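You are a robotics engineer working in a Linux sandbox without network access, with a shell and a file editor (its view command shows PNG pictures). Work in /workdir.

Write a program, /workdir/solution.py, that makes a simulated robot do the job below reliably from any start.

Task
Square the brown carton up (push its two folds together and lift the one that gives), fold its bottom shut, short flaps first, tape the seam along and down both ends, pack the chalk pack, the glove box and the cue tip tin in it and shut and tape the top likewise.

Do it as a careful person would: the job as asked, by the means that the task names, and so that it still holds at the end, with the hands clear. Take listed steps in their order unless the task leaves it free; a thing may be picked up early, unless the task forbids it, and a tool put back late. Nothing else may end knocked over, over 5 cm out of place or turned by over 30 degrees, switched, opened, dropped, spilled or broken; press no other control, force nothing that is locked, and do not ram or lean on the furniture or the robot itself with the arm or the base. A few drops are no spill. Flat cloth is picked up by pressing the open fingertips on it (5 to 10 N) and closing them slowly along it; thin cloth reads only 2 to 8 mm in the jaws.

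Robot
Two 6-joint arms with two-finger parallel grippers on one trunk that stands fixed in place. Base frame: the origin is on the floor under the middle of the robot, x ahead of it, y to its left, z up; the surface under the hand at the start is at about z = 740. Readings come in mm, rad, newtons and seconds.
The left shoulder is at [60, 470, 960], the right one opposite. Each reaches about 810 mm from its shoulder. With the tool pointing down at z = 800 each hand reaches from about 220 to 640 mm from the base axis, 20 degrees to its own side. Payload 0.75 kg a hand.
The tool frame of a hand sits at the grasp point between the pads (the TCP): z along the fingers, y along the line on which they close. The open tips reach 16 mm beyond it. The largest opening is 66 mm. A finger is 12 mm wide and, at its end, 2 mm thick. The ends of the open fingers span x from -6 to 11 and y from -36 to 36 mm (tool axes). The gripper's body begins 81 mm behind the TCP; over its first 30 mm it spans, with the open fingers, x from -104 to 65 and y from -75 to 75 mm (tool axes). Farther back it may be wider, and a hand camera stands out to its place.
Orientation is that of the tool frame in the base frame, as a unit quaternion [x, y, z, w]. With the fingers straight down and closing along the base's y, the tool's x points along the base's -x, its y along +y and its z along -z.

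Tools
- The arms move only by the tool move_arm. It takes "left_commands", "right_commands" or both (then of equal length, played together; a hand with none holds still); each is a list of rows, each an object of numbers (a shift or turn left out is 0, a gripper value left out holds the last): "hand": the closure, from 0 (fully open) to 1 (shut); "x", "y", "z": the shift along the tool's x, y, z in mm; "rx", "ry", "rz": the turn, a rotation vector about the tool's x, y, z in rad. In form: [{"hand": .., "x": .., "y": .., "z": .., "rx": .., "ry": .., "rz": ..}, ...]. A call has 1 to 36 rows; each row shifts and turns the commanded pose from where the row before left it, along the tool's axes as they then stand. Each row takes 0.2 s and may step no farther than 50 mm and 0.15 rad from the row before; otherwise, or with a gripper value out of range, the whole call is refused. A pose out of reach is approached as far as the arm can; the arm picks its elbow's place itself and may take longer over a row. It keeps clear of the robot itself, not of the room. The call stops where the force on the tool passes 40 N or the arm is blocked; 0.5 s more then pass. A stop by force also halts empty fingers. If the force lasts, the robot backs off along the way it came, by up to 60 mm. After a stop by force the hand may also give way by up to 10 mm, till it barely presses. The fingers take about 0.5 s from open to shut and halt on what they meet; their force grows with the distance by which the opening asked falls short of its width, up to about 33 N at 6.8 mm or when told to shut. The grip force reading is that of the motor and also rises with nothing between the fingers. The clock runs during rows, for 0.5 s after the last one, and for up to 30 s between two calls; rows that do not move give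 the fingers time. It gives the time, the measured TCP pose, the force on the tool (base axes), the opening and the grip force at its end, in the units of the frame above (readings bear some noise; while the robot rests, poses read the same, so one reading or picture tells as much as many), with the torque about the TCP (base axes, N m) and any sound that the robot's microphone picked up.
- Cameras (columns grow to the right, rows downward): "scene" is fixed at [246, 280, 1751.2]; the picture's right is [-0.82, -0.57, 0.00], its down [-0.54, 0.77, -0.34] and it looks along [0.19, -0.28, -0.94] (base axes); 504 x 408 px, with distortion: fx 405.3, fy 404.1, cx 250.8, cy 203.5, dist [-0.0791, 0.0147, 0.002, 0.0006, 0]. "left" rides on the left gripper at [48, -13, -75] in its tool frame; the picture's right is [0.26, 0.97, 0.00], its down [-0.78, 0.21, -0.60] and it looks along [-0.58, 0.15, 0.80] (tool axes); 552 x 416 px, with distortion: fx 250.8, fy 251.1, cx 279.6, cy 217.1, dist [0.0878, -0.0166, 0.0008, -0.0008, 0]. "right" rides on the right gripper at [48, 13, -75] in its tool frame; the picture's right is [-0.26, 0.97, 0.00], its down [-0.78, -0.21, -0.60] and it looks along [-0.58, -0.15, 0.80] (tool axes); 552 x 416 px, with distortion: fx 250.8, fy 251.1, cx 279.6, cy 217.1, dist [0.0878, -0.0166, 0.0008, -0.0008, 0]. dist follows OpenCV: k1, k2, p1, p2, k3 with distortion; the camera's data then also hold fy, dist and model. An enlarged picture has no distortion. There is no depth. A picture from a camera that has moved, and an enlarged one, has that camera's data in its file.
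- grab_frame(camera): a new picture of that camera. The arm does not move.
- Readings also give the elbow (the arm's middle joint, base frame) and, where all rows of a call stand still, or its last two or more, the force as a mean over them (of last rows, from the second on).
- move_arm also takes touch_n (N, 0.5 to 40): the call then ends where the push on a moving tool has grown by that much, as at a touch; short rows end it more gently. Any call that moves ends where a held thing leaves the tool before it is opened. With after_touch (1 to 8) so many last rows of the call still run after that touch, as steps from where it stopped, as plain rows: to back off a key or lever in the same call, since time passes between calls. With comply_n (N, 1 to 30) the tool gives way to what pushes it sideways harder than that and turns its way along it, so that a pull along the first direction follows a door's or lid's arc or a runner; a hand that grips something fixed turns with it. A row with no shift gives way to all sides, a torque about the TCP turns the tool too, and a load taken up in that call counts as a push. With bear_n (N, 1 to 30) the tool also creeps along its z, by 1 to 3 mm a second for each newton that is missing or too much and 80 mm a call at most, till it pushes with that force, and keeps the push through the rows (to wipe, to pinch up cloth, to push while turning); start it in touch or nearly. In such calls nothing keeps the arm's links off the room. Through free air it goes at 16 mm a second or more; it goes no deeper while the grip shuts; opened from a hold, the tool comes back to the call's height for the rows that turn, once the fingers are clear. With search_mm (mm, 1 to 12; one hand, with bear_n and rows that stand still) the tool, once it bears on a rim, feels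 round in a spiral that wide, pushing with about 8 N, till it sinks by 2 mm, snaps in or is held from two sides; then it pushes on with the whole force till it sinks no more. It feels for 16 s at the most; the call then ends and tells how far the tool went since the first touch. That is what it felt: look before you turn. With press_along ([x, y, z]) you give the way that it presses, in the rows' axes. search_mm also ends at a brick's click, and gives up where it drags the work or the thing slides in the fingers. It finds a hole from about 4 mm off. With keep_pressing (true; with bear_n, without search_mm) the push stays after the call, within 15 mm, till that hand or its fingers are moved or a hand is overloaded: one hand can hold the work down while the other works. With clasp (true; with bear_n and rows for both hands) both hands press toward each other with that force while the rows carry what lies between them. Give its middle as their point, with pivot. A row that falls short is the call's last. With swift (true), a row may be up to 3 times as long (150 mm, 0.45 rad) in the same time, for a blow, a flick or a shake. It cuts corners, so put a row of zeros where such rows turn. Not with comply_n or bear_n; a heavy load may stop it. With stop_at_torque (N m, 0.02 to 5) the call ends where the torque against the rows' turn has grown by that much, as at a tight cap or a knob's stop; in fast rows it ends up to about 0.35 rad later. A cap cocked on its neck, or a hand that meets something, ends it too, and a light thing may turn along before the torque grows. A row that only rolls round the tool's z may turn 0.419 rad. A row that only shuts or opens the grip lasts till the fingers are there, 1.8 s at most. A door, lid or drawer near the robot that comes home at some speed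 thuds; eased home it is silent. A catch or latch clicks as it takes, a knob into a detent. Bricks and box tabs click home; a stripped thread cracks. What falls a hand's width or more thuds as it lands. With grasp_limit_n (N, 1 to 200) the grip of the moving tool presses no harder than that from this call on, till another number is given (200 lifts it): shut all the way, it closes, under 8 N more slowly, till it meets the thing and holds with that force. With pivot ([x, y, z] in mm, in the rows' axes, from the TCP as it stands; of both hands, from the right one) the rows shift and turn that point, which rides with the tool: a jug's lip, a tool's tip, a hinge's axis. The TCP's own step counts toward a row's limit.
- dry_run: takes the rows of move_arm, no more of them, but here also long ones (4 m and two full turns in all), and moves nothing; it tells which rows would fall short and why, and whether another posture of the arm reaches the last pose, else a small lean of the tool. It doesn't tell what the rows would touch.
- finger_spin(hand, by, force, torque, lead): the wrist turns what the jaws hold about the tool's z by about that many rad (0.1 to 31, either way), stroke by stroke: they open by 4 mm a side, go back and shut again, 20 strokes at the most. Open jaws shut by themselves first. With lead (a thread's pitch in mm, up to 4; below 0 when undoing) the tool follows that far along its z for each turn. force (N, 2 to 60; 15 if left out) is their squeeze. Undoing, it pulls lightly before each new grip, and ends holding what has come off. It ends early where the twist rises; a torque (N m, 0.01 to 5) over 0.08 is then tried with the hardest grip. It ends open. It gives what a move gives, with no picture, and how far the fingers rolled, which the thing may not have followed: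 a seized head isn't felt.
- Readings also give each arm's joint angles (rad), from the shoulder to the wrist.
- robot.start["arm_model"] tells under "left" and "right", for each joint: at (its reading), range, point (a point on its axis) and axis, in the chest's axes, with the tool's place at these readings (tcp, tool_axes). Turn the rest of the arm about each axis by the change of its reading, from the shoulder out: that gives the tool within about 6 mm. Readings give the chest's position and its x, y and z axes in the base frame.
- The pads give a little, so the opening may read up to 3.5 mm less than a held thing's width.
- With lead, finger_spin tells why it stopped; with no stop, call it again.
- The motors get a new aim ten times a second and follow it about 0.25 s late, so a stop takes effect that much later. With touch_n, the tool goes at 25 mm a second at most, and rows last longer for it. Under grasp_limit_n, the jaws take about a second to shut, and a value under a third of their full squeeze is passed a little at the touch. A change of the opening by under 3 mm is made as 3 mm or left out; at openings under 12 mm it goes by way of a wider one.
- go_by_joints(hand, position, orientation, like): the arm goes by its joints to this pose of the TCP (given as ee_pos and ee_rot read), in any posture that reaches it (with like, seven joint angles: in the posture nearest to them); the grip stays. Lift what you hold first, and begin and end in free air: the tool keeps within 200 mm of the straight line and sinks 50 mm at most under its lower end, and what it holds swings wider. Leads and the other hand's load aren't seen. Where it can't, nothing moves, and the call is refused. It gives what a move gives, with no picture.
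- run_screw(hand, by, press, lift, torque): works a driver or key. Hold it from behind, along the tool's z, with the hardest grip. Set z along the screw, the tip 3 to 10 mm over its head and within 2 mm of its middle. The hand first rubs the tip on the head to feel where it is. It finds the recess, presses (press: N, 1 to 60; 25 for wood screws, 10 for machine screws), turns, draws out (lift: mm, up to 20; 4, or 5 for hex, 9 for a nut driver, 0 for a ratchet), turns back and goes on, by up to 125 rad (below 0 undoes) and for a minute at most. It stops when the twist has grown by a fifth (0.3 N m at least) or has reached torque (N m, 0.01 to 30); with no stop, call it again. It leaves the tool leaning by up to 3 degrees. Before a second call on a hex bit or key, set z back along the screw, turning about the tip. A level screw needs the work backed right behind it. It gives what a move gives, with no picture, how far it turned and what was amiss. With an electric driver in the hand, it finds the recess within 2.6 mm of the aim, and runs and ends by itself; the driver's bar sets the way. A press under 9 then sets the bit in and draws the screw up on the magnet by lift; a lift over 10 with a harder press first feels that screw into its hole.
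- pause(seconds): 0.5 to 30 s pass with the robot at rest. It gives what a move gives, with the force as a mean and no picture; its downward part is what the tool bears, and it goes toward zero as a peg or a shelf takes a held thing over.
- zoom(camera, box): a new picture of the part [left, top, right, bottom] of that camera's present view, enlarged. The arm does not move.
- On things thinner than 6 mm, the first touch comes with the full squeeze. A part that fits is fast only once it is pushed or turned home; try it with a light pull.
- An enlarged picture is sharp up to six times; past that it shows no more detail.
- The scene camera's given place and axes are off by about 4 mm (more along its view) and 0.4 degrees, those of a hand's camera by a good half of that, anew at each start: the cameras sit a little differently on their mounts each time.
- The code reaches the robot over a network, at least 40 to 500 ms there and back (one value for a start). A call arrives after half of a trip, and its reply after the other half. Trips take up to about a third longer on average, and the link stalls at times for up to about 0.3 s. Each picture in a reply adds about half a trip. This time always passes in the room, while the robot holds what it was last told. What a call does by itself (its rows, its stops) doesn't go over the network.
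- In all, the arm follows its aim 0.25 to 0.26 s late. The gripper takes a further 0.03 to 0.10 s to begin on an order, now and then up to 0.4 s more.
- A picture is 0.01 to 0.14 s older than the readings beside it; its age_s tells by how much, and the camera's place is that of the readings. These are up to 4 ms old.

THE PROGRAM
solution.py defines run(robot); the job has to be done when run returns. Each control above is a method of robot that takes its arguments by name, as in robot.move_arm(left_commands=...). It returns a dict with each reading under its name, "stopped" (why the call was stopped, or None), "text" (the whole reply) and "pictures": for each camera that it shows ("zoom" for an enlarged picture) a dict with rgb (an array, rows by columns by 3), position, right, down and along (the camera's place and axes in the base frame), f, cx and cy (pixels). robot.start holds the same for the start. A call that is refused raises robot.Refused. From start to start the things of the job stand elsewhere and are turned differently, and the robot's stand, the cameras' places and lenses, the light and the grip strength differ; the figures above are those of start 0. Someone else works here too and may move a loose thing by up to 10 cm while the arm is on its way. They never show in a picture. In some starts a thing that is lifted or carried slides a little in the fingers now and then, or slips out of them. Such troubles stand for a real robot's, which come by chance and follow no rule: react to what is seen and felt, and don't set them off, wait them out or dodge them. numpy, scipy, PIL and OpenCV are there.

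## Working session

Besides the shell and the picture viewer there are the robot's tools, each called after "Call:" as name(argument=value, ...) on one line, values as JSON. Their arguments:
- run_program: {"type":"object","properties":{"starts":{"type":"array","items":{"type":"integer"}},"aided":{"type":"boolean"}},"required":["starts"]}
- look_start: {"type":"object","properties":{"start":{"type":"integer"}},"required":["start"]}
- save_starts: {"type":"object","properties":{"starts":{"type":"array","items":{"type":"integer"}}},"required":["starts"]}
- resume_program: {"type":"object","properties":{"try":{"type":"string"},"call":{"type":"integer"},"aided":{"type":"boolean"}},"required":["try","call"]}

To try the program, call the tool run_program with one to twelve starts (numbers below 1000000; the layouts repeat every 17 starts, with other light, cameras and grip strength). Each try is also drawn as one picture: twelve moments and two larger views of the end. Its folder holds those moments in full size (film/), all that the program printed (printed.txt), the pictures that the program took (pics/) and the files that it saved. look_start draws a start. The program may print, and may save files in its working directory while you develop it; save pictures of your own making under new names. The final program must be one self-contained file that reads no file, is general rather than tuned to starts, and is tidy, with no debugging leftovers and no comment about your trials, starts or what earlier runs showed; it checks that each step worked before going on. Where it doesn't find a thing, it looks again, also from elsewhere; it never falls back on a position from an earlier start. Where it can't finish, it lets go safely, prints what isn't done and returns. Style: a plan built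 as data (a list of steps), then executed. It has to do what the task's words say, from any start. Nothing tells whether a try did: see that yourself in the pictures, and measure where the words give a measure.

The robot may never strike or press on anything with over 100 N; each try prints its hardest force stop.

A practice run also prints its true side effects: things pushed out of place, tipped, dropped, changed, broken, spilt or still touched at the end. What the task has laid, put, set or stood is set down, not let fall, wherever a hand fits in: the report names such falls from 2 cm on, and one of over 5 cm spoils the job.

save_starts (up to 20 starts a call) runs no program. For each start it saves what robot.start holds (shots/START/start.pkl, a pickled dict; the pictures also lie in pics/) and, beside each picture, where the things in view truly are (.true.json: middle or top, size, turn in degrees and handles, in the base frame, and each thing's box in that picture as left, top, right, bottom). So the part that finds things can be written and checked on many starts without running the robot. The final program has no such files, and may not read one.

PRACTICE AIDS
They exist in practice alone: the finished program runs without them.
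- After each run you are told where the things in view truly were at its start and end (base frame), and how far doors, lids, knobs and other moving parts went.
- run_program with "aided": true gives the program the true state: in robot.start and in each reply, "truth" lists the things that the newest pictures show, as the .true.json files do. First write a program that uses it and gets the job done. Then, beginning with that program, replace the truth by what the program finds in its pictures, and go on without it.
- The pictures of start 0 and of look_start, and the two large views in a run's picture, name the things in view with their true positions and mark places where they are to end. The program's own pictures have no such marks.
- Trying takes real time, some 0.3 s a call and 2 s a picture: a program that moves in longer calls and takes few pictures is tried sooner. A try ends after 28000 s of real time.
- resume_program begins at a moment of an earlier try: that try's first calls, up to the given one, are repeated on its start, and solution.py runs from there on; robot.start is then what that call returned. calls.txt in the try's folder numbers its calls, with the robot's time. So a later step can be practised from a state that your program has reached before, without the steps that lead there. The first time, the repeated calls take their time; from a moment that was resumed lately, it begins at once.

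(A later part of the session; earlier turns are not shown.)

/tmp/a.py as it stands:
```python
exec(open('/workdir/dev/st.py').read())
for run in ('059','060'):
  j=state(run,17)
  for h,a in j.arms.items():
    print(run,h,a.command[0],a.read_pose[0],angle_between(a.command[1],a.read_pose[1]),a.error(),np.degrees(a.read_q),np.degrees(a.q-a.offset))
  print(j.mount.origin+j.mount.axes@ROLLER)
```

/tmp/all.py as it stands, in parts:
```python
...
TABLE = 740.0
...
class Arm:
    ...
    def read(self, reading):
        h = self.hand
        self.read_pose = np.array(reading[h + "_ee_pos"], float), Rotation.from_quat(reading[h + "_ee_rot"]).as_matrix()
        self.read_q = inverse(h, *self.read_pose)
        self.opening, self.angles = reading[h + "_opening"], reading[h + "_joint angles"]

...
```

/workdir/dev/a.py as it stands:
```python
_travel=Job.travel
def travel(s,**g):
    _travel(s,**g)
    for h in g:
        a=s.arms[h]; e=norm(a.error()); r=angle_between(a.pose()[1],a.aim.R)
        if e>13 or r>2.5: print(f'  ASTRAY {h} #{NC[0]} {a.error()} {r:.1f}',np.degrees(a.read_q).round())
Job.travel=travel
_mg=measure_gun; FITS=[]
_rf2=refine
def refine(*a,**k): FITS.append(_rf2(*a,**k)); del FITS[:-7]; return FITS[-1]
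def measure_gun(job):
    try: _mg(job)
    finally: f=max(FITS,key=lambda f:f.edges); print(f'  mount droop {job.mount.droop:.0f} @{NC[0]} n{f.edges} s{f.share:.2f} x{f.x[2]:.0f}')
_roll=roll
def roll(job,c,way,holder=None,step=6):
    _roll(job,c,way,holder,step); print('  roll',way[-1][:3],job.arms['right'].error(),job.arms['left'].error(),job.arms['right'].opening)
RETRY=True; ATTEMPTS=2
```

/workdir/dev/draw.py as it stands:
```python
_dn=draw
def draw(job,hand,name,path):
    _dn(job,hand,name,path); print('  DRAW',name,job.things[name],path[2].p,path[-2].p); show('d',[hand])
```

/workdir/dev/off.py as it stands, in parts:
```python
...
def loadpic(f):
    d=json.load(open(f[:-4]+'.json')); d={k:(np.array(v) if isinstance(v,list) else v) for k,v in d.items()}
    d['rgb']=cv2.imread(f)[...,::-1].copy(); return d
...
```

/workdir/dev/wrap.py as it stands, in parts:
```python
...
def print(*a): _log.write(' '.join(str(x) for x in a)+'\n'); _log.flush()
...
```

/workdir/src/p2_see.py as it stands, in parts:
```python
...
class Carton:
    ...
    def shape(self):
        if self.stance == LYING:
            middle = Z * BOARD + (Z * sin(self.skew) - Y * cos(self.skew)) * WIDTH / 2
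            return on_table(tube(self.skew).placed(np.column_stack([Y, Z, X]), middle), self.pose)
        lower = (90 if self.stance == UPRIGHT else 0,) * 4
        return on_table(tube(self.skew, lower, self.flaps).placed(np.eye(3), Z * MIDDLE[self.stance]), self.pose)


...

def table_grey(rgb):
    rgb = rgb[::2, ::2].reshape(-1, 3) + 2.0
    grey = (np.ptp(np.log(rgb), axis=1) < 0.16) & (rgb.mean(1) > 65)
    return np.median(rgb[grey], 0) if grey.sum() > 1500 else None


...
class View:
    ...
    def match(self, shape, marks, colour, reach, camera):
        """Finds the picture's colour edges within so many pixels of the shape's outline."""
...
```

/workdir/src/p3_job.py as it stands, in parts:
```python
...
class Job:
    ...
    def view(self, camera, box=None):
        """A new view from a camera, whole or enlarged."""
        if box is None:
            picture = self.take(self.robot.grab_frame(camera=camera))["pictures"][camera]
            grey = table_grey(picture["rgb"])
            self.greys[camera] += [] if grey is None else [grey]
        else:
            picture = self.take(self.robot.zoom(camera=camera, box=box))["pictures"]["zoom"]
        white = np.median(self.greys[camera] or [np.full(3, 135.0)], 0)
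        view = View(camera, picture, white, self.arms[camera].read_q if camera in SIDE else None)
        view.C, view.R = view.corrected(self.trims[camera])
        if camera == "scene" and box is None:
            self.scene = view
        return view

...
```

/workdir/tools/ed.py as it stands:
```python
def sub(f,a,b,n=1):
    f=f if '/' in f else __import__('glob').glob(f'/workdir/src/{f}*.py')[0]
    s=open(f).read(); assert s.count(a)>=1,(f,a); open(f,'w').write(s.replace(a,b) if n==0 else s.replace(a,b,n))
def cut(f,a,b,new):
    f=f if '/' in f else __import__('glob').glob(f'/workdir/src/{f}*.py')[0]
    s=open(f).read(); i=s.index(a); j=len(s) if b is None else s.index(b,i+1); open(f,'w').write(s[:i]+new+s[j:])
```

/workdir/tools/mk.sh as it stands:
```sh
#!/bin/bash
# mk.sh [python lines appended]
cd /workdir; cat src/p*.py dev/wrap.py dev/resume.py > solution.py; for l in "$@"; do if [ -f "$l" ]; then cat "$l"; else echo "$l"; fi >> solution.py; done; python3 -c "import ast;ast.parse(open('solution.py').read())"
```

View /tmp/m.png

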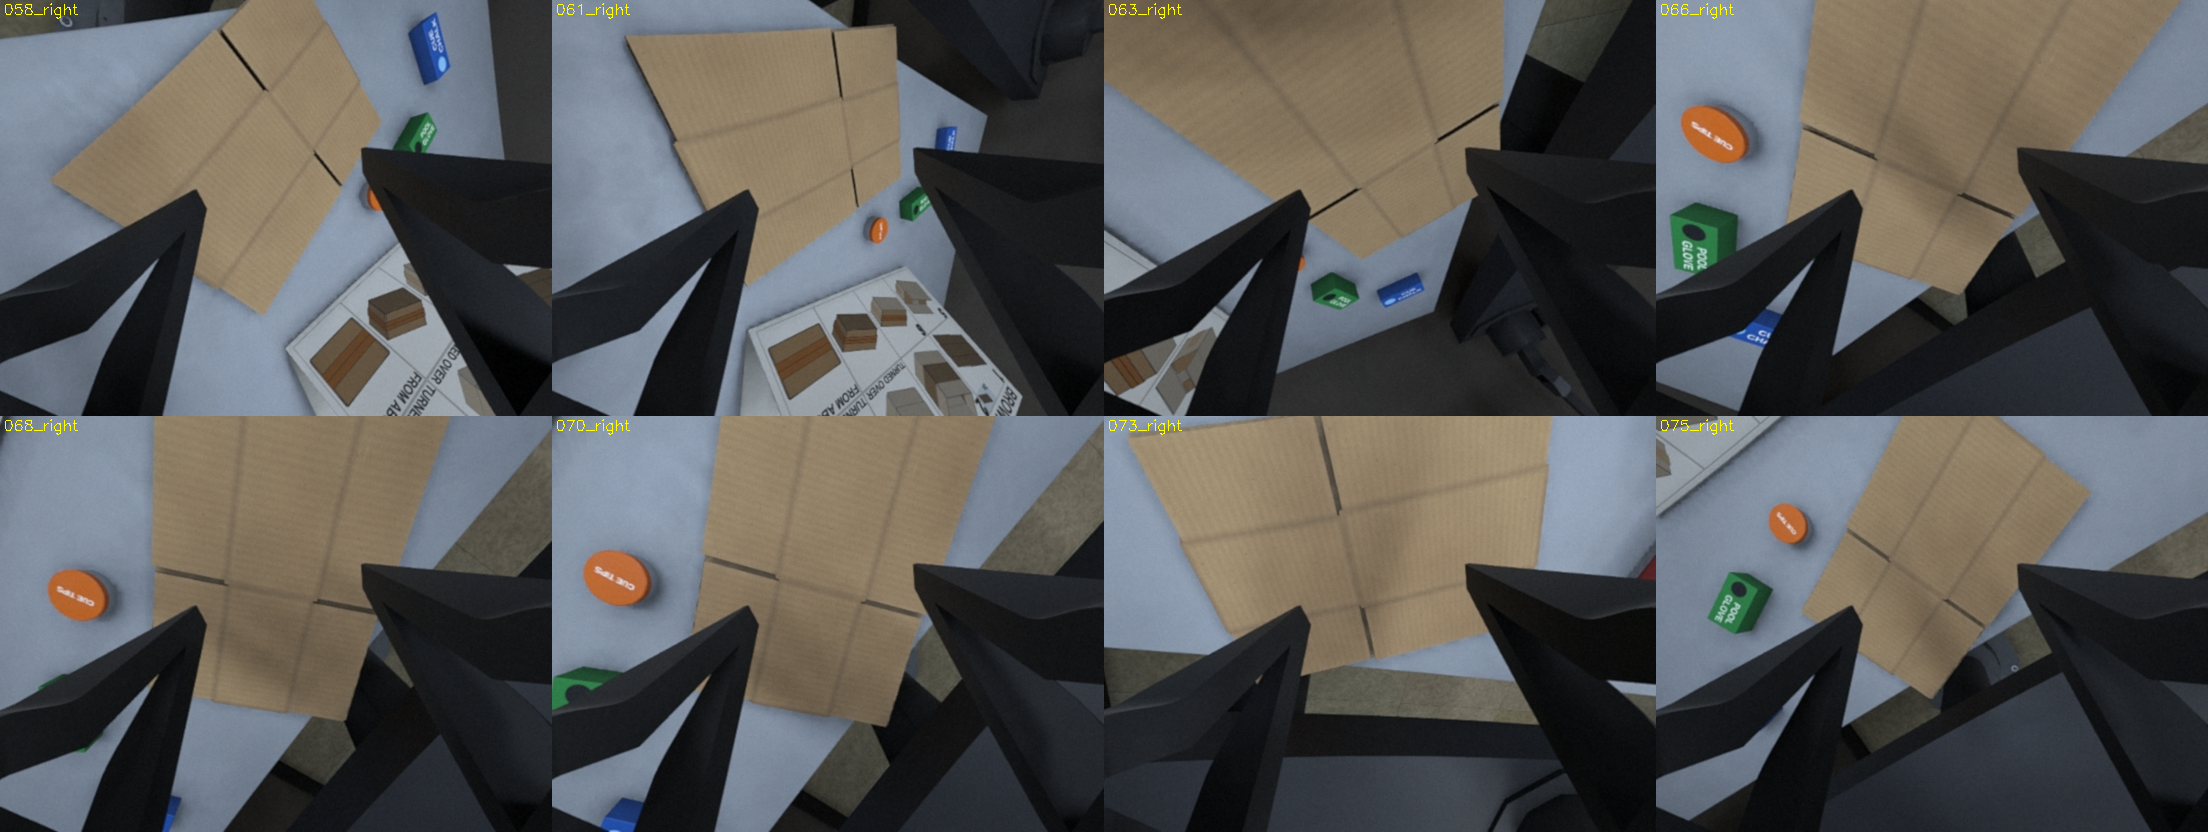

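```bash
cd /workdir; cat > dev/t94.py <<'E'
exec(open('/workdir/dev/off.py').read())
PTS=np.array([(x,y,TABLE) for x in range(300,621,16) for y in range(-640,481,16)],float)
def geo(pic):
    R=np.column_stack([pic['right'],pic['down'],pic['along']]); ray=(PTS-pic['position'])@R
    px=(np.array([pic['cx'],pic['cy']])+pic['f']*ray[:,:2]/np.maximum(ray[:,2:],1)).astype(int)
    px=px[(px>=0).all(1)&(px<pic['rgb'].shape[1::-1]).all(1)]
    rgb=pic['rgb'][px[:,1],px[:,0]]+2.0
    g=(np.ptp(np.log(rgb),axis=1)<0.33)&(rgb.mean(1)>65)
    return np.median(rgb[g],0) if g.sum()>60 else None
seen=set(); rows=[]
for d in sorted(glob.glob('/workdir/runs/*_start*'))[::-1]:
    st=d.split('start')[-1]
    F=sorted(glob.glob(d+'/pics/*.png'),key=lambda g:int(g.split('/')[-1].split('_')[0]))
    if st in seen or len(F)<40 or int(F[3].split('/')[-1].split('_')[0])>12: continue
    seen.add(st)
    for cam in('scene','left','right'):
        P=[loadpic(f) for f in F[:75] if f.endswith(cam+'.png')][:19]
        a=[g for g in map(geo,P) if g is not None]; b=[g for g in (table_grey(p['rgb']) for p in P) if g is not None]
        if not a: print('none',st,cam); continue
        A=np.median(a,0); B=np.median(b,0) if b else np.full(3,135.)
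        ch=lambda v:np.log(v[...,[0,2]]/v[...,1:2])
        rows.append((st,cam,len(P),len(a),A,B,ch(A),ch(B)-ch(A),np.abs(ch(np.array(a))-ch(A)).max(),np.log(B.mean()/A.mean())))
print(len(seen))
rows.sort(key=lambda r:-np.abs(r[7]).max())
for r in rows[:12]: print(*r[:8],round(r[8],2),round(r[9],2))
print('cast',np.percentile([np.ptp(np.log(r[4])) for r in rows],[50,90,97,100]))
print('single view dev',np.percentile([r[8] for r in rows],[50,90,97,100]))
print('bright',[(c,np.percentile([r[9] for r in rows if r[1]==c],[0,10,50,90,100])) for c in('scene','left','right')])
print('count',np.percentile([r[3]/r[2] for r in rows],[0,10,50]), 'level',np.percentile([r[4].mean() for r in rows],[0,10,50,90,100]))
E
time python3 dev/t94.py
```

```text
102
122 scene 4 4 [147.75 135.   116.  ] [135. 135. 135.] [ 0.09 -0.15] [-0.09  0.15] 0.01 0.02
29 right 19 19 [157. 145. 128.] [135. 135. 135.] [ 0.08 -0.12] [-0.08  0.12] 0.01 -0.06
77 right 19 19 [114. 105.  96.] [135. 135. 135.] [ 0.08 -0.09] [-0.08  0.09] 0.02 0.25
116 right 19 19 [130. 140. 156.] [133. 137. 143.] [-0.07  0.11] [ 0.04 -0.07] 0.03 -0.03
40 left 19 19 [128. 127. 125.] [125. 127. 124.] [ 0.01 -0.02] [-0.02 -0.01] 0.03 -0.01
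74 left 19 19 [132. 131. 132.] [133. 135. 136.] [0.01 0.01] [-0.02 -0.  ] 0.03 0.02
117 left 19 19 [151. 149. 154.] [149. 150. 155.] [0.01 0.03] [-0.02 -0.  ] 0.04 0.0
30 right 19 19 [125. 120. 112.] [127. 122. 116.] [ 0.04 -0.07] [-0.    0.02] 0.02 0.02
25 right 19 19 [111. 111. 105.] [117. 115. 109.] [ 0.   -0.06] [0.02 0.  ] 0.03 0.04
111 left 19 19 [118. 117. 115.] [121. 122. 120.] [ 0.01 -0.02] [-0.02  0.  ] 0.02 0.04
6 left 19 19 [122. 121. 121.] [123. 124. 124.] [0.01 0.  ] [-0.02  0.  ] 0.02 0.02
80 left 19 19 [125. 124. 122.] [127. 128. 126.] [ 0.01 -0.02] [-0.02  0.  ] 0.02 0.03
cast [0.05 0.12 0.15 0.24]
single view dev [0.01 0.02 0.03 0.04]
bright [('scene', array([-0.34, -0.06, -0.01,  0.08,  0.12])), ('left', array([-0.09, -0.04, -0.  ,  0.03,  0.06])), ('right', array([-0.06, -0.02,  0.01,  0.05,  0.25]))]
count [1. 1. 1.] level [103.5  117.   130.08 149.08 186.33]
real	1m37.539s
user	1m19.332s
sys	0m3.319s
```

```bash
cd /workdir; python3 - <<'E'
exec(open('tools/ed.py').read())
cut('p2','def table_grey(rgb):','Match = ','''TABLE_SPOTS = np.array([(x, y, TABLE) for x in range(300, 621, 16) for y in range(-640, 481, 16)])


def table_grey(picture):
    """The colour in which a picture shows the bare table, or None."""
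    rays = (TABLE_SPOTS - picture["position"]) @ np.column_stack([picture["right"], picture["down"], picture["along"]])
    pixels = ([picture["cx"], picture["cy"]] + picture["f"] * rays[:, :2] / np.maximum(rays[:, 2:], 1)).astype(int)
    columns, rows = pixels[(pixels >= 0).all(1) & (pixels < picture["rgb"].shape[1::-1]).all(1)].T
    rgb = picture["rgb"][rows, columns] + 2.0
    grey = (np.ptp(np.log(rgb), axis=1) < 0.33) & (rgb.mean(1) > 65)
    return np.median(rgb[grey], 0) if grey.sum() > 60 else None


''')
sub('p3','table_grey(picture["rgb"])','table_grey(picture)')
E
cat > tools/sum.py <<'E'
# sum.py RUN : setbacks and outliers of a logged batch
import sys,glob,re,numpy as np
for d in sorted(glob.glob(f'/workdir/runs/{sys.argv[1]}_start*'),key=lambda d:int(d.split('start')[-1])):
    step=''; out=[]; ce=[]; tilt=[]; rej=0; strips=0
    for l in open(d+'/log.txt'):
        if l.startswith('=='): step=l.split()[1]; last=l.strip()
        if re.match('Setback|EXC|GAVE| <|  ASTRAY|  DRAW|  SHORT',l) or 'thud' in l: out.append(f'   [{step}] '+l.strip()[:150])
        m=re.match(r'  carton .* err \[(.*?)\]',l)
        if m and 'REJECT' not in l: ce.append([float(v) for v in m[1].split()])
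        rej+='REJECT' in l; strips+='mount droop' in l
        m=re.match(r'  G (65|mid|-70) .*?true tilt (-?\d+)',l)
        if m: tilt.append(int(m[2]))
        if 'trims' in l: tr=l.split('err')[0].strip()
    ce=np.array(ce) if ce else np.zeros((1,3))
    print(d.split('/')[-1],last,'|',tr,'| carton dev',np.abs(ce-np.median(ce,0)).max(0).round(1),'rej',rej,'mounts',strips,'tilt',tilt)
    for o in out: print(o)
E
tools/mk.sh dev/a.py dev/draw.py dev/tilt.py "ATTEMPTS=4"
```

```text
(no output)
```

Call:
run_program(starts=[128,129,130,131,132,133,134,135,136,137,138,139], aided=true)

```text
start 128: the program ran to its end; ended at 900 s after 498 calls; force stops 0; side effects: none; picture: runs/118_start128/film.png
truly, at the start (base frame, mm): chalk pack middle [553.0, 288.0, 753.0], turned -11.0 degrees; brown carton inside top [376.0, -40.0, 818.0], turned -76.0 degrees; glove box middle [359.0, 341.0, 756.0], turned 113.0 degrees; cue tip tin middle [397.0, 142.0, 752.0], turned -5.0 degrees; brown carton left bottom flap middle [328.0, -16.0, 748.0], turned to 0.0 degrees (shut 90.0, open 0.0); brown carton front bottom flap middle [333.0, -51.0, 742.0], turned to 0.0 degrees (shut 90.0, open 0.0); brown carton back bottom flap middle [370.0, -196.0, 751.0], turned to 0.0 degrees (shut 90.0, open 0.0); brown carton left wall middle [410.0, 5.0, 748.0], turned to 2.0 degrees (shut 90.0, open 0.0); brown carton back wall middle [456.0, -174.0, 751.0], turned to 178.0 degrees (shut 90.0, open 0.0); brown carton left top flap middle [493.0, 26.0, 748.0], turned to 0.0 degrees (shut 90.0, open 0.0); brown carton front top flap middle [505.0, -7.0, 742.0], turned to 0.0 degrees (shut 90.0, open 0.0); brown carton back top flap middle [542.0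, -153.0, 751.0], turned to 0.0 degrees (shut 90.0, open 0.0)
truly, at the end (base frame, mm): brown carton middle [370.0, -41.0, 792.0], turned 5.0 degrees; brown carton back top flap middle [386.0, -155.0, 843.0], turned to 90.1 degrees (shut 90.0, open 0.0); brown carton left top flap middle [306.0, -122.0, 839.0], turned to 90.0 degrees (shut 90.0, open 0.0); brown carton front top flap middle [373.0, -79.0, 843.0], turned to 90.3 degrees (shut 90.0, open 0.0); brown carton back wall middle [390.0, -193.0, 792.0], turned to 92.5 degrees (shut 90.0, open 0.0); brown carton right top flap middle [453.0, -112.0, 839.0], turned to 90.2 degrees (shut 90.0, open 0.0); brown carton left wall middle [268.0, -127.0, 792.0], turned to 87.5 degrees (shut 90.0, open 0.0); brown carton right wall middle [491.0, -107.0, 792.0], turned to 87.5 degrees (shut 90.0, open 0.0)
truly, parts that move: brown carton left bottom flap turns from 90 (shut) to 0 (open) degrees: 0 at the start, 0 to 150.1 on the way, 89.7 at the end; brown carton front bottom flap turns from 90 (shut) to 0 (open) degrees: 0 at the start, -1.2 to 90.3 on the way, 90 at the end; brown carton back bottom flap turns from 90 (shut) to 0 (open) degrees: 0 at the start, 0 to 90.3 on the way, 90 at the end; brown carton left wall turns from 90 (shut) to 0 (open) degrees: 2 at the start, 2 to 135 on the way, 87.5 at the end; brown carton back wall turns from 90 (shut) to 0 (open) degrees: 178 at the start, 45 to 178 on the way, 92.5 at the end; brown carton left top flap turns from 90 (shut) to 0 (open) degrees: 0 at the start, 0 to 151.3 on the way, 90 at the end; brown carton front top flap turns from 90 (shut) to 0 (open) degrees: 0 at the start, -46.7 to 90.3 on the way, 90.3 at the end; brown carton back top flap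 turns from 90 (shut) to 0 (open) degrees: 0 at the start, -45.7 to 90.3 on the way, 90.1 at the end

start 129: the program ran to its end; ended at 828 s after 472 calls; force stops 0; side effects: none; picture: runs/118_start129/film.png
truly, at the start (base frame, mm): brown carton middle [330.0, -53.0, 742.0], turned -79.0 degrees; chalk pack middle [542.0, 228.0, 753.0], turned -133.0 degrees; brown carton inside top [287.0, -62.0, 818.0], turned -79.0 degrees; glove box middle [420.0, 133.0, 756.0], turned 118.0 degrees; cue tip tin middle [294.0, 215.0, 752.0], turned -159.0 degrees; brown carton left wall middle [323.0, -19.0, 748.0], turned to 2.0 degrees (shut 90.0, open 0.0); brown carton back wall middle [360.0, -200.0, 751.0], turned to 178.0 degrees (shut 90.0, open 0.0); brown carton front top flap middle [417.0, -35.0, 742.0], turned to 0.0 degrees (shut 90.0, open 0.0); brown carton left top flap middle [407.0, -2.0, 748.0], turned to 0.0 degrees (shut 90.0, open 0.0); brown carton front bottom flap middle [243.0, -70.0, 742.0], turned to 0.0 degrees (shut 90.0, open 0.0); brown carton left bottom flap middle [240.0, -35.0, 748.0], turned to 0.0 degrees (shut 90.0, open 0.0); brown carton back top flap middle [447.0, -182.0, 751.0], turned to 0.0 degrees (shut 90.0, open 0.0); brown carton back bottom flap middle [273.0, -217.0, 751.0], turned to 0.0 degrees (shut 90.0, open 0.0); red tape gun middle [450.0, -455.0, 769.0], turned 19.0 degrees
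truly, at the end (base frame, mm): brown carton middle [372.0, -41.0, 792.0], turned 5.0 degrees; brown carton back top flap middle [388.0, -156.0, 843.0], turned to 90.2 degrees (shut 90.0, open 0.0); brown carton left top flap middle [308.0, -122.0, 839.0], turned to 90.0 degrees (shut 90.0, open 0.0); brown carton front top flap middle [375.0, -79.0, 843.0], turned to 90.3 degrees (shut 90.0, open 0.0); brown carton back wall middle [391.0, -194.0, 792.0], turned to 92.6 degrees (shut 90.0, open 0.0); brown carton right top flap middle [455.0, -113.0, 839.0], turned to 90.2 degrees (shut 90.0, open 0.0); brown carton left wall middle [270.0, -127.0, 792.0], turned to 87.4 degrees (shut 90.0, open 0.0); brown carton right wall middle [493.0, -109.0, 792.0], turned to 87.4 degrees (shut 90.0, open 0.0)
truly, parts that move: brown carton left wall turns from 90 (shut) to 0 (open) degrees: 2 at the start, 2 to 135 on the way, 87.4 at the end; brown carton back wall turns from 90 (shut) to 0 (open) degrees: 178 at the start, 45 to 178 on the way, 92.6 at the end; brown carton front top flap turns from 90 (shut) to 0 (open) degrees: 0 at the start, -48.7 to 90.3 on the way, 90.3 at the end; brown carton left top flap turns from 90 (shut) to 0 (open) degrees: 0 at the start, 0 to 150.9 on the way, 90 at the end; brown carton front bottom flap turns from 90 (shut) to 0 (open) degrees: 0 at the start, -1.7 to 90.3 on the way, 90 at the end; brown carton left bottom flap turns from 90 (shut) to 0 (open) degrees: 0 at the start, 0 to 150.6 on the way, 89.7 at the end; brown carton back top flap turns from 90 (shut) to 0 (open) degrees: 0 at the start, -46.4 to 90.3 on the way, 90.2 at the end; brown carton back bottom flap turns from 90 (shut) to 0 (open) degrees: 0 at the start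, -1.5 to 90.3 on the way, 90 at the end

start 130: the program ran to its end; ended at 887 s after 528 calls; force stops 0; side effects: none; picture: runs/118_start130/film.png
truly, at the start (base frame, mm): brown carton middle [427.0, -50.0, 742.0], turned -80.0 degrees; chalk pack middle [603.0, 145.0, 753.0], turned 176.0 degrees; brown carton inside top [383.0, -57.0, 818.0], turned -80.0 degrees; glove box middle [424.0, 163.0, 756.0], turned -155.0 degrees; cue tip tin middle [281.0, 214.0, 752.0], turned 167.0 degrees; brown carton front bottom flap middle [339.0, -64.0, 742.0], turned to 0.0 degrees (shut 90.0, open 0.0); brown carton left bottom flap middle [337.0, -29.0, 748.0], turned to 0.0 degrees (shut 90.0, open 0.0); brown carton back bottom flap middle [364.0, -212.0, 751.0], turned to 0.0 degrees (shut 90.0, open 0.0); brown carton left wall middle [421.0, -15.0, 748.0], turned to 2.0 degrees (shut 90.0, open 0.0); brown carton back wall middle [452.0, -197.0, 751.0], turned to 178.0 degrees (shut 90.0, open 0.0); brown carton right bottom flap middle [374.0, -246.0, 744.0], turned to -0.0 degrees (shut 90.0, open 0.0); brown carton right wall middle [458.0, -232.0, 744.0], turned to 2.0 degrees (shut 90.0, open 0.0); brown carton left top flap middle [505.0, -1.0, 748.0], turned to 0.0 degrees (shut 90.0, open 0.0); brown carton front top flap middle [515.0, -35.0, 742.0], turned to 0.0 degrees (shut 90.0, open 0.0); brown carton back top flap middle [539.0, -183.0, 751.0], turned to 0.0 degrees (shut 90.0, open 0.0); brown carton right top flap middle [541.0, -218.0, 744.0], turned to -0.0 degrees (shut 90.0, open 0.0)
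truly, at the end (base frame, mm): brown carton middle [387.0, -189.0, 792.0], turned -172.0 degrees; brown carton front top flap middle [381.0, -151.0, 843.0], turned to 90.3 degrees (shut 90.0, open 0.0); brown carton right top flap middle [300.0, -121.0, 839.0], turned to 90.0 degrees (shut 90.0, open 0.0); brown carton back top flap middle [365.0, -75.0, 843.0], turned to 90.3 degrees (shut 90.0, open 0.0); brown carton left top flap middle [446.0, -104.0, 839.0], turned to 90.2 degrees (shut 90.0, open 0.0); brown carton right wall middle [262.0, -128.0, 792.0], turned to 87.4 degrees (shut 90.0, open 0.0); brown carton back wall middle [359.0, -37.0, 792.0], turned to 92.6 degrees (shut 90.0, open 0.0); brown carton front bottom flap middle [381.0, -151.0, 742.0], turned to 90.0 degrees (shut 90.0, open 0.0); brown carton left wall middle [484.0, -98.0, 792.0], turned to 87.4 degrees (shut 90.0, open 0.0)
truly, parts that move: brown carton front bottom flap turns from 90 (shut) to 0 (open) degrees: 0 at the start, -1.8 to 90.3 on the way, 90 at the end; brown carton left bottom flap turns from 90 (shut) to 0 (open) degrees: 0 at the start, 0 to 150.1 on the way, 89.7 at the end; brown carton back bottom flap turns from 90 (shut) to 0 (open) degrees: 0 at the start, -1.4 to 90.3 on the way, 90 at the end; brown carton left wall turns from 90 (shut) to 0 (open) degrees: 2 at the start, 2 to 135 on the way, 87.4 at the end; brown carton back wall turns from 90 (shut) to 0 (open) degrees: 178 at the start, 45 to 178 on the way, 92.6 at the end; brown carton right bottom flap turns from 90 (shut) to 0 (open) degrees: -0 at the start, -0 to 150.4 on the way, 89.7 at the end; brown carton right wall turns from 90 (shut) to 0 (open) degrees: 2 at the start, 2 to 135 on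 the way, 87.4 at the end; brown carton left top flap turns from 90 (shut) to 0 (open) degrees: 0 at the start, 0 to 151.1 on the way, 90.2 at the end

start 131: the program ran to its end; ended at 855 s after 462 calls; force stops 0; side effects: none; picture: runs/118_start131/film.png
truly, at the start (base frame, mm): brown carton middle [465.0, -129.0, 742.0], turned -101.0 degrees; chalk pack middle [553.0, 269.0, 753.0], turned -41.0 degrees; brown carton inside top [422.0, -120.0, 818.0], turned -101.0 degrees; glove box middle [413.0, 80.0, 756.0], turned -8.0 degrees; cue tip tin middle [390.0, 192.0, 752.0], turned -8.0 degrees; brown carton front bottom flap middle [378.0, -112.0, 742.0], turned to 0.0 degrees (shut 90.0, open 0.0); brown carton left bottom flap middle [389.0, -78.0, 748.0], turned to 0.0 degrees (shut 90.0, open 0.0); brown carton back bottom flap middle [348.0, -259.0, 751.0], turned to 0.0 degrees (shut 90.0, open 0.0); brown carton left wall middle [472.0, -95.0, 748.0], turned to 2.0 degrees (shut 90.0, open 0.0); brown carton right bottom flap middle [345.0, -294.0, 744.0], turned to -0.0 degrees (shut 90.0, open 0.0); brown carton back wall middle [436.0, -276.0, 751.0], turned to 178.0 degrees (shut 90.0, open 0.0); brown carton left top flap middle [555.0, -112.0, 748.0], turned to 0.0 degrees (shut 90.0, open 0.0); brown carton front top flap middle [552.0, -147.0, 742.0], turned to 0.0 degrees (shut 90.0, open 0.0); brown carton back top flap middle [523.0, -294.0, 751.0], turned to 0.0 degrees (shut 90.0, open 0.0)
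truly, at the end (base frame, mm): brown carton middle [362.0, -39.0, 792.0], turned 5.0 degrees; brown carton back top flap middle [378.0, -153.0, 843.0], turned to 90.2 degrees (shut 90.0, open 0.0); brown carton left top flap middle [298.0, -119.0, 839.0], turned to 90.0 degrees (shut 90.0, open 0.0); brown carton front top flap middle [365.0, -77.0, 843.0], turned to 90.3 degrees (shut 90.0, open 0.0); brown carton back wall middle [381.0, -191.0, 792.0], turned to 92.6 degrees (shut 90.0, open 0.0); brown carton right top flap middle [445.0, -111.0, 839.0], turned to 90.2 degrees (shut 90.0, open 0.0); brown carton left wall middle [260.0, -124.0, 792.0], turned to 87.4 degrees (shut 90.0, open 0.0); brown carton right wall middle [483.0, -106.0, 792.0], turned to 87.4 degrees (shut 90.0, open 0.0)
truly, parts that move: brown carton front bottom flap turns from 90 (shut) to 0 (open) degrees: 0 at the start, -1.8 to 90.3 on the way, 90 at the end; brown carton left bottom flap turns from 90 (shut) to 0 (open) degrees: 0 at the start, 0 to 149.8 on the way, 89.7 at the end; brown carton back bottom flap turns from 90 (shut) to 0 (open) degrees: 0 at the start, -1.5 to 90.3 on the way, 90 at the end; brown carton left wall turns from 90 (shut) to 0 (open) degrees: 2 at the start, 2 to 135 on the way, 87.4 at the end; brown carton right bottom flap turns from 90 (shut) to 0 (open) degrees: -0 at the start, -0 to 150.3 on the way, 89.7 at the end; brown carton back wall turns from 90 (shut) to 0 (open) degrees: 178 at the start, 45 to 178 on the way, 92.6 at the end; brown carton left top flap turns from 90 (shut) to 0 (open) degrees: 0 at the start, 0 to 151 on the way, 90 at the end; brown carton front top flap turns from 90 (shut) to 0 (open) degrees: 0 at the start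, -47.8 to 90.3 on the way, 90.3 at the end

start 132: the program ran to its end; ended at 924 s after 480 calls; force stops 0; side effects: none; picture: runs/118_start132/film.png
truly, at the start (base frame, mm): brown carton middle [455.0, -55.0, 742.0], turned -90.0 degrees; chalk pack middle [620.0, 269.0, 753.0], turned -163.0 degrees; brown carton inside top [410.0, -55.0, 818.0], turned -90.0 degrees; glove box middle [552.0, 107.0, 756.0], turned 0.0 degrees; cue tip tin middle [470.0, 214.0, 752.0], turned 68.0 degrees; brown carton left bottom flap middle [370.0, -20.0, 748.0], turned to 0.0 degrees (shut 90.0, open 0.0); brown carton left wall middle [455.0, -20.0, 748.0], turned to 2.0 degrees (shut 90.0, open 0.0); brown carton front bottom flap middle [366.0, -55.0, 742.0], turned to 0.0 degrees (shut 90.0, open 0.0); brown carton left top flap middle [540.0, -20.0, 748.0], turned to 0.0 degrees (shut 90.0, open 0.0); brown carton back bottom flap middle [366.0, -205.0, 751.0], turned to 0.0 degrees (shut 90.0, open 0.0); brown carton right bottom flap middle [370.0, -240.0, 744.0], turned to -0.0 degrees (shut 90.0, open 0.0); brown carton front top flap middle [544.0, -55.0, 742.0], turned to 0.0 degrees (shut 90.0, open 0.0); brown carton back wall middle [455.0, -205.0, 751.0], turned to 178.0 degrees (shut 90.0, open 0.0); brown carton right wall middle [455.0, -240.0, 744.0], turned to 2.0 degrees (shut 90.0, open 0.0); brown carton back top flap middle [544.0, -205.0, 751.0], turned to 0.0 degrees (shut 90.0, open 0.0); brown carton right top flap middle [540.0, -240.0, 744.0], turned to -0.0 degrees (shut 90.0, open 0.0)
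truly, at the end (base frame, mm): brown carton middle [368.0, -38.0, 792.0], turned 7.0 degrees; brown carton back top flap middle [390.0, -152.0, 843.0], turned to 90.3 degrees (shut 90.0, open 0.0); brown carton left top flap middle [308.0, -122.0, 839.0], turned to 90.1 degrees (shut 90.0, open 0.0); brown carton front top flap middle [373.0, -76.0, 843.0], turned to 90.3 degrees (shut 90.0, open 0.0); brown carton back wall middle [394.0, -190.0, 792.0], turned to 92.5 degrees (shut 90.0, open 0.0); brown carton right top flap middle [455.0, -106.0, 839.0], turned to 90.0 degrees (shut 90.0, open 0.0); brown carton left wall middle [271.0, -129.0, 792.0], turned to 87.5 degrees (shut 90.0, open 0.0); brown carton back bottom flap middle [390.0, -152.0, 742.0], turned to 90.0 degrees (shut 90.0, open 0.0); brown carton right wall middle [492.0, -100.0, 792.0], turned to 87.5 degrees (shut 90.0, open 0.0)
truly, parts that move: brown carton left bottom flap turns from 90 (shut) to 0 (open) degrees: 0 at the start, 0 to 150.1 on the way, 89.7 at the end; brown carton left wall turns from 90 (shut) to 0 (open) degrees: 2 at the start, 2 to 135 on the way, 87.5 at the end; brown carton front bottom flap turns from 90 (shut) to 0 (open) degrees: 0 at the start, -2 to 90.3 on the way, 90 at the end; brown carton left top flap turns from 90 (shut) to 0 (open) degrees: 0 at the start, 0 to 150.4 on the way, 90.1 at the end; brown carton back bottom flap turns from 90 (shut) to 0 (open) degrees: 0 at the start, -1.5 to 90.3 on the way, 90 at the end; brown carton right bottom flap turns from 90 (shut) to 0 (open) degrees: -0 at the start, -0 to 150.4 on the way, 89.7 at the end; brown carton front top flap turns from 90 (shut) to 0 (open) degrees: 0 at the start, -49.5 to 90.3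 on the way, 90.3 at the end; brown carton back wall turns from 90 (shut) to 0 (open) degrees: 178 at the start, 45 to 178 on the way, 92.5 at the end

start 133: the program ran to its end; ended at 965 s after 489 calls; force stops 0; side effects: none; picture: runs/118_start133/film.png
truly, at the start (base frame, mm): brown carton middle [351.0, -79.0, 742.0], turned -67.0 degrees; chalk pack middle [354.0, 232.0, 753.0], turned -168.0 degrees; brown carton inside top [310.0, -96.0, 818.0], turned -67.0 degrees; glove box middle [481.0, 130.0, 756.0], turned 114.0 degrees; cue tip tin middle [527.0, -5.0, 752.0], turned 6.0 degrees; brown carton left bottom flap middle [260.0, -79.0, 748.0], turned to 0.0 degrees (shut 90.0, open 0.0); brown carton front bottom flap middle [269.0, -113.0, 742.0], turned to 0.0 degrees (shut 90.0, open 0.0); brown carton left wall middle [338.0, -47.0, 748.0], turned to 2.0 degrees (shut 90.0, open 0.0); brown carton left top flap middle [416.0, -14.0, 748.0], turned to 0.0 degrees (shut 90.0, open 0.0); brown carton back bottom flap middle [327.0, -252.0, 751.0], turned to 0.0 degrees (shut 90.0, open 0.0); brown carton front top flap middle [434.0, -45.0, 742.0], turned to 0.0 degrees (shut 90.0, open 0.0); brown carton back wall middle [409.0, -218.0, 751.0], turned to 178.0 degrees (shut 90.0, open 0.0); brown carton right bottom flap middle [344.0, -283.0, 744.0], turned to -0.0 degrees (shut 90.0, open 0.0); brown carton right wall middle [423.0, -250.0, 744.0], turned to 2.0 degrees (shut 90.0, open 0.0); brown carton back top flap middle [491.0, -184.0, 751.0], turned to 0.0 degrees (shut 90.0, open 0.0); brown carton right top flap middle [501.0, -218.0, 744.0], turned to -0.0 degrees (shut 90.0, open 0.0)
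truly, at the end (base frame, mm): brown carton middle [365.0, -34.0, 792.0], turned 5.0 degrees; brown carton back top flap middle [382.0, -148.0, 843.0], turned to 90.2 degrees (shut 90.0, open 0.0); brown carton left top flap middle [302.0, -115.0, 839.0], turned to 90.0 degrees (shut 90.0, open 0.0); brown carton front top flap middle [369.0, -72.0, 843.0], turned to 90.3 degrees (shut 90.0, open 0.0); brown carton back wall middle [386.0, -186.0, 792.0], turned to 92.6 degrees (shut 90.0, open 0.0); brown carton right top flap middle [449.0, -105.0, 839.0], turned to 90.3 degrees (shut 90.0, open 0.0); brown carton left wall middle [264.0, -120.0, 792.0], turned to 87.4 degrees (shut 90.0, open 0.0); brown carton back bottom flap middle [382.0, -148.0, 742.0], turned to 90.0 degrees (shut 90.0, open 0.0); brown carton right wall middle [487.0, -100.0, 792.0], turned to 87.4 degrees (shut 90.0, open 0.0)
truly, parts that move: brown carton left bottom flap turns from 90 (shut) to 0 (open) degrees: 0 at the start, 0 to 149.2 on the way, 89.7 at the end; brown carton front bottom flap turns from 90 (shut) to 0 (open) degrees: 0 at the start, -2.4 to 90.3 on the way, 90 at the end; brown carton left wall turns from 90 (shut) to 0 (open) degrees: 2 at the start, 2 to 135 on the way, 87.4 at the end; brown carton left top flap turns from 90 (shut) to 0 (open) degrees: 0 at the start, 0 to 150.5 on the way, 90 at the end; brown carton back bottom flap turns from 90 (shut) to 0 (open) degrees: 0 at the start, -2.1 to 90.3 on the way, 90 at the end; brown carton front top flap turns from 90 (shut) to 0 (open) degrees: 0 at the start, -50.2 to 90.3 on the way, 90.3 at the end; brown carton back wall turns from 90 (shut) to 0 (open) degrees: 178 at the start, 45 to 178 on the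 way, 92.6 at the end; brown carton right bottom flap turns from 90 (shut) to 0 (open) degrees: -0 at the start, -0 to 149.9 on the way, 89.7 at the end

start 134: the program ran to its end; ended at 847 s after 497 calls; force stops 0; side effects: none; picture: runs/118_start134/film.png
truly, at the start (base frame, mm): brown carton middle [455.0, -55.0, 742.0], turned -90.0 degrees; chalk pack middle [643.0, 159.0, 753.0], turned -134.0 degrees; brown carton inside top [410.0, -55.0, 818.0], turned -90.0 degrees; glove box middle [472.0, 116.0, 756.0], turned -47.0 degrees; cue tip tin middle [387.0, 232.0, 752.0], turned -81.0 degrees; brown carton back bottom flap middle [366.0, -205.0, 751.0], turned to 0.0 degrees (shut 90.0, open 0.0); brown carton front bottom flap middle [366.0, -55.0, 742.0], turned to 0.0 degrees (shut 90.0, open 0.0); brown carton left bottom flap middle [370.0, -20.0, 748.0], turned to 0.0 degrees (shut 90.0, open 0.0); brown carton back wall middle [455.0, -205.0, 751.0], turned to 178.0 degrees (shut 90.0, open 0.0); brown carton left wall middle [455.0, -20.0, 748.0], turned to 2.0 degrees (shut 90.0, open 0.0); brown carton back top flap middle [544.0, -205.0, 751.0], turned to 0.0 degrees (shut 90.0, open 0.0); brown carton front top flap middle [544.0, -55.0, 742.0], turned to 0.0 degrees (shut 90.0, open 0.0); brown carton left top flap middle [540.0, -20.0, 748.0], turned to 0.0 degrees (shut 90.0, open 0.0); red tape gun middle [484.0, -463.0, 769.0], turned 5.0 degrees
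truly, at the end (base frame, mm): brown carton middle [363.0, -42.0, 792.0], turned 5.0 degrees; brown carton back top flap middle [381.0, -157.0, 843.0], turned to 90.2 degrees (shut 90.0, open 0.0); brown carton left top flap middle [300.0, -124.0, 839.0], turned to 90.0 degrees (shut 90.0, open 0.0); brown carton front top flap middle [367.0, -80.0, 843.0], turned to 90.3 degrees (shut 90.0, open 0.0); brown carton back wall middle [384.0, -195.0, 792.0], turned to 92.6 degrees (shut 90.0, open 0.0); brown carton right top flap middle [447.0, -113.0, 839.0], turned to 90.1 degrees (shut 90.0, open 0.0); brown carton left wall middle [262.0, -129.0, 792.0], turned to 87.4 degrees (shut 90.0, open 0.0); brown carton right wall middle [485.0, -108.0, 792.0], turned to 87.4 degrees (shut 90.0, open 0.0)
truly, parts that move: brown carton back bottom flap turns from 90 (shut) to 0 (open) degrees: 0 at the start, 0 to 90.3 on the way, 90 at the end; brown carton front bottom flap turns from 90 (shut) to 0 (open) degrees: 0 at the start, -1.4 to 90.3 on the way, 90 at the end; brown carton left bottom flap turns from 90 (shut) to 0 (open) degrees: 0 at the start, 0 to 149.6 on the way, 89.7 at the end; brown carton back wall turns from 90 (shut) to 0 (open) degrees: 178 at the start, 45 to 178 on the way, 92.6 at the end; brown carton left wall turns from 90 (shut) to 0 (open) degrees: 2 at the start, 2 to 135 on the way, 87.4 at the end; brown carton back top flap turns from 90 (shut) to 0 (open) degrees: 0 at the start, -49.5 to 90.3 on the way, 90.2 at the end; brown carton front top flap turns from 90 (shut) to 0 (open) degrees: 0 at the start, -49.4 to 90.3 on the way, 90.3 at the end; brown carton left top flap turns from 90 (shut) to 0 (open) degrees: 0 at the start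, 0 to 150.6 on the way, 90 at the end

start 135: the program ran to its end; ended at 1127 s after 506 calls; force stops 0; side effects: none; picture: runs/118_start135/film.png
truly, at the start (base frame, mm): brown carton middle [413.0, -84.0, 742.0], turned -66.0 degrees; chalk pack middle [684.0, 148.0, 753.0], turned 124.0 degrees; brown carton inside top [372.0, -102.0, 818.0], turned -66.0 degrees; glove box middle [522.0, 268.0, 756.0], turned -144.0 degrees; cue tip tin middle [439.0, 147.0, 752.0], turned 125.0 degrees; brown carton back bottom flap middle [391.0, -257.0, 751.0], turned to 0.0 degrees (shut 90.0, open 0.0); brown carton front bottom flap middle [331.0, -119.0, 742.0], turned to 0.0 degrees (shut 90.0, open 0.0); brown carton left bottom flap middle [321.0, -86.0, 748.0], turned to 0.0 degrees (shut 90.0, open 0.0); brown carton back wall middle [473.0, -221.0, 751.0], turned to 178.0 degrees (shut 90.0, open 0.0); brown carton left wall middle [399.0, -52.0, 748.0], turned to 2.0 degrees (shut 90.0, open 0.0); brown carton right bottom flap middle [409.0, -287.0, 744.0], turned to -0.0 degrees (shut 90.0, open 0.0); brown carton right wall middle [487.0, -254.0, 744.0], turned to 2.0 degrees (shut 90.0, open 0.0); brown carton back top flap middle [554.0, -186.0, 751.0], turned to 0.0 degrees (shut 90.0, open 0.0); brown carton front top flap middle [494.0, -48.0, 742.0], turned to 0.0 degrees (shut 90.0, open 0.0); brown carton left top flap middle [476.0, -18.0, 748.0], turned to 0.0 degrees (shut 90.0, open 0.0); brown carton right top flap middle [565.0, -219.0, 744.0], turned to -0.0 degrees (shut 90.0, open 0.0)
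truly, at the end (base frame, mm): brown carton middle [362.0, -38.0, 792.0], turned 6.0 degrees; brown carton back top flap middle [380.0, -152.0, 843.0], turned to 90.2 degrees (shut 90.0, open 0.0); brown carton left top flap middle [300.0, -120.0, 839.0], turned to 90.0 degrees (shut 90.0, open 0.0); brown carton front top flap middle [366.0, -76.0, 843.0], turned to 90.3 degrees (shut 90.0, open 0.0); brown carton back wall middle [384.0, -190.0, 792.0], turned to 92.6 degrees (shut 90.0, open 0.0); brown carton right top flap middle [447.0, -108.0, 839.0], turned to 90.2 degrees (shut 90.0, open 0.0); brown carton left wall middle [262.0, -125.0, 792.0], turned to 87.4 degrees (shut 90.0, open 0.0); brown carton back bottom flap middle [380.0, -152.0, 742.0], turned to 90.0 degrees (shut 90.0, open 0.0); brown carton right wall middle [485.0, -103.0, 792.0], turned to 87.4 degrees (shut 90.0, open 0.0)
truly, parts that move: brown carton back bottom flap turns from 90 (shut) to 0 (open) degrees: 0 at the start, -1.5 to 90.3 on the way, 90 at the end; brown carton front bottom flap turns from 90 (shut) to 0 (open) degrees: 0 at the start, -2.8 to 90.3 on the way, 90 at the end; brown carton left bottom flap turns from 90 (shut) to 0 (open) degrees: 0 at the start, 0 to 150.2 on the way, 89.7 at the end; brown carton back wall turns from 90 (shut) to 0 (open) degrees: 178 at the start, 45 to 178 on the way, 92.6 at the end; brown carton left wall turns from 90 (shut) to 0 (open) degrees: 2 at the start, 2 to 135 on the way, 87.4 at the end; brown carton right bottom flap turns from 90 (shut) to 0 (open) degrees: -0 at the start, -0 to 150.1 on the way, 89.7 at the end; brown carton right wall turns from 90 (shut) to 0 (open) degrees: 2 at the start, 2 to 135 on the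 way, 87.4 at the end; brown carton back top flap turns from 90 (shut) to 0 (open) degrees: 0 at the start, -48.5 to 90.3 on the way, 90.2 at the end

start 136: the program ran to its end; ended at 852 s after 500 calls; force stops 0; side effects: none; picture: runs/118_start136/film.png
truly, at the start (base frame, mm): brown carton middle [453.0, -30.0, 742.0], turned -91.0 degrees; chalk pack middle [568.0, 331.0, 753.0], turned 122.0 degrees; brown carton inside top [408.0, -29.0, 818.0], turned -91.0 degrees; glove box middle [475.0, 191.0, 756.0], turned 31.0 degrees; cue tip tin middle [331.0, 147.0, 752.0], turned -173.0 degrees; brown carton left bottom flap middle [369.0, 7.0, 748.0], turned to 0.0 degrees (shut 90.0, open 0.0); brown carton front bottom flap middle [364.0, -28.0, 742.0], turned to 0.0 degrees (shut 90.0, open 0.0); brown carton left wall middle [454.0, 5.0, 748.0], turned to 2.0 degrees (shut 90.0, open 0.0); brown carton back bottom flap middle [361.0, -178.0, 751.0], turned to 0.0 degrees (shut 90.0, open 0.0); brown carton back wall middle [450.0, -180.0, 751.0], turned to 178.0 degrees (shut 90.0, open 0.0); brown carton left top flap middle [539.0, 3.0, 748.0], turned to 0.0 degrees (shut 90.0, open 0.0); brown carton front top flap middle [542.0, -32.0, 742.0], turned to 0.0 degrees (shut 90.0, open 0.0); brown carton back top flap middle [539.0, -182.0, 751.0], turned to 0.0 degrees (shut 90.0, open 0.0); leaflet middle [754.0, -110.0, 873.0], turned -95.0 degrees
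truly, at the end (base frame, mm): brown carton middle [365.0, -42.0, 792.0], turned 5.0 degrees; brown carton back top flap middle [380.0, -156.0, 843.0], turned to 90.2 degrees (shut 90.0, open 0.0); brown carton left top flap middle [300.0, -122.0, 839.0], turned to 90.0 degrees (shut 90.0, open 0.0); brown carton front top flap middle [368.0, -80.0, 843.0], turned to 90.3 degrees (shut 90.0, open 0.0); brown carton back wall middle [383.0, -194.0, 792.0], turned to 92.6 degrees (shut 90.0, open 0.0); brown carton right top flap middle [448.0, -114.0, 839.0], turned to 90.2 degrees (shut 90.0, open 0.0); brown carton left wall middle [262.0, -127.0, 792.0], turned to 87.4 degrees (shut 90.0, open 0.0); brown carton right wall middle [485.0, -109.0, 792.0], turned to 87.4 degrees (shut 90.0, open 0.0)
truly, parts that move: brown carton left bottom flap turns from 90 (shut) to 0 (open) degrees: 0 at the start, 0 to 150 on the way, 89.7 at the end; brown carton front bottom flap turns from 90 (shut) to 0 (open) degrees: 0 at the start, -1.4 to 90.3 on the way, 90 at the end; brown carton left wall turns from 90 (shut) to 0 (open) degrees: 2 at the start, 2 to 135 on the way, 87.4 at the end; brown carton back bottom flap turns from 90 (shut) to 0 (open) degrees: 0 at the start, 0 to 90.3 on the way, 90 at the end; brown carton back wall turns from 90 (shut) to 0 (open) degrees: 178 at the start, 45 to 178 on the way, 92.6 at the end; brown carton left top flap turns from 90 (shut) to 0 (open) degrees: 0 at the start, 0 to 150.7 on the way, 90 at the end; brown carton front top flap turns from 90 (shut) to 0 (open) degrees: 0 at the start, -47.9 to 90.3 on the way, 90.3 at the end; brown carton back top flap turns from 90 (shut) to 0 (open) degrees: 0 at the start, -50.6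 to 90.3 on the way, 90.2 at the end

start 137: the program ran to its end; ended at 776 s after 446 calls; force stops 0; side effects: none; picture: runs/118_start137/film.png
truly, at the start (base frame, mm): brown carton middle [384.0, -36.0, 742.0], turned -93.0 degrees; chalk pack middle [556.0, 270.0, 753.0], turned -160.0 degrees; brown carton inside top [340.0, -34.0, 818.0], turned -93.0 degrees; glove box middle [427.0, 231.0, 756.0], turned -108.0 degrees; cue tip tin middle [412.0, 334.0, 752.0], turned -95.0 degrees; brown carton left bottom flap middle [301.0, 3.0, 748.0], turned to 0.0 degrees (shut 90.0, open 0.0); brown carton front bottom flap middle [296.0, -32.0, 742.0], turned to 0.0 degrees (shut 90.0, open 0.0); brown carton left wall middle [386.0, -1.0, 748.0], turned to 2.0 degrees (shut 90.0, open 0.0); brown carton back bottom flap middle [289.0, -182.0, 751.0], turned to 0.0 degrees (shut 90.0, open 0.0); brown carton back wall middle [378.0, -186.0, 751.0], turned to 178.0 degrees (shut 90.0, open 0.0); brown carton left top flap middle [471.0, -5.0, 748.0], turned to 0.0 degrees (shut 90.0, open 0.0); brown carton front top flap middle [473.0, -40.0, 742.0], turned to 0.0 degrees (shut 90.0, open 0.0); brown carton back top flap middle [467.0, -190.0, 751.0], turned to 0.0 degrees (shut 90.0, open 0.0)
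truly, at the end (base frame, mm): brown carton middle [366.0, -36.0, 792.0], turned 5.0 degrees; brown carton back top flap middle [382.0, -150.0, 843.0], turned to 90.2 degrees (shut 90.0, open 0.0); brown carton left top flap middle [302.0, -116.0, 839.0], turned to 90.0 degrees (shut 90.0, open 0.0); brown carton front top flap middle [369.0, -74.0, 843.0], turned to 90.3 degrees (shut 90.0, open 0.0); brown carton back wall middle [385.0, -188.0, 792.0], turned to 92.6 degrees (shut 90.0, open 0.0); brown carton right top flap middle [449.0, -108.0, 839.0], turned to 90.1 degrees (shut 90.0, open 0.0); brown carton left wall middle [264.0, -121.0, 792.0], turned to 87.4 degrees (shut 90.0, open 0.0); brown carton right wall middle [487.0, -103.0, 792.0], turned to 87.4 degrees (shut 90.0, open 0.0)
truly, parts that move: brown carton left bottom flap turns from 90 (shut) to 0 (open) degrees: 0 at the start, 0 to 150.2 on the way, 89.7 at the end; brown carton front bottom flap turns from 90 (shut) to 0 (open) degrees: 0 at the start, -1.2 to 90.3 on the way, 90 at the end; brown carton left wall turns from 90 (shut) to 0 (open) degrees: 2 at the start, 2 to 135 on the way, 87.4 at the end; brown carton back bottom flap turns from 90 (shut) to 0 (open) degrees: 0 at the start, -0.1 to 90.3 on the way, 90 at the end; brown carton back wall turns from 90 (shut) to 0 (open) degrees: 178 at the start, 45 to 178 on the way, 92.6 at the end; brown carton left top flap turns from 90 (shut) to 0 (open) degrees: 0 at the start, 0 to 150.9 on the way, 90 at the end; brown carton front top flap turns from 90 (shut) to 0 (open) degrees: 0 at the start, -47.7 to 90.3 on the way, 90.3 at the end; brown carton back top flap turns from 90 (shut) to 0 (open) degrees: 0 at the start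, -53 to 90.3 on the way, 90.2 at the end

start 138: the program ran to its end; ended at 999 s after 493 calls; force stops 0; side effects: none; picture: runs/118_start138/film.png
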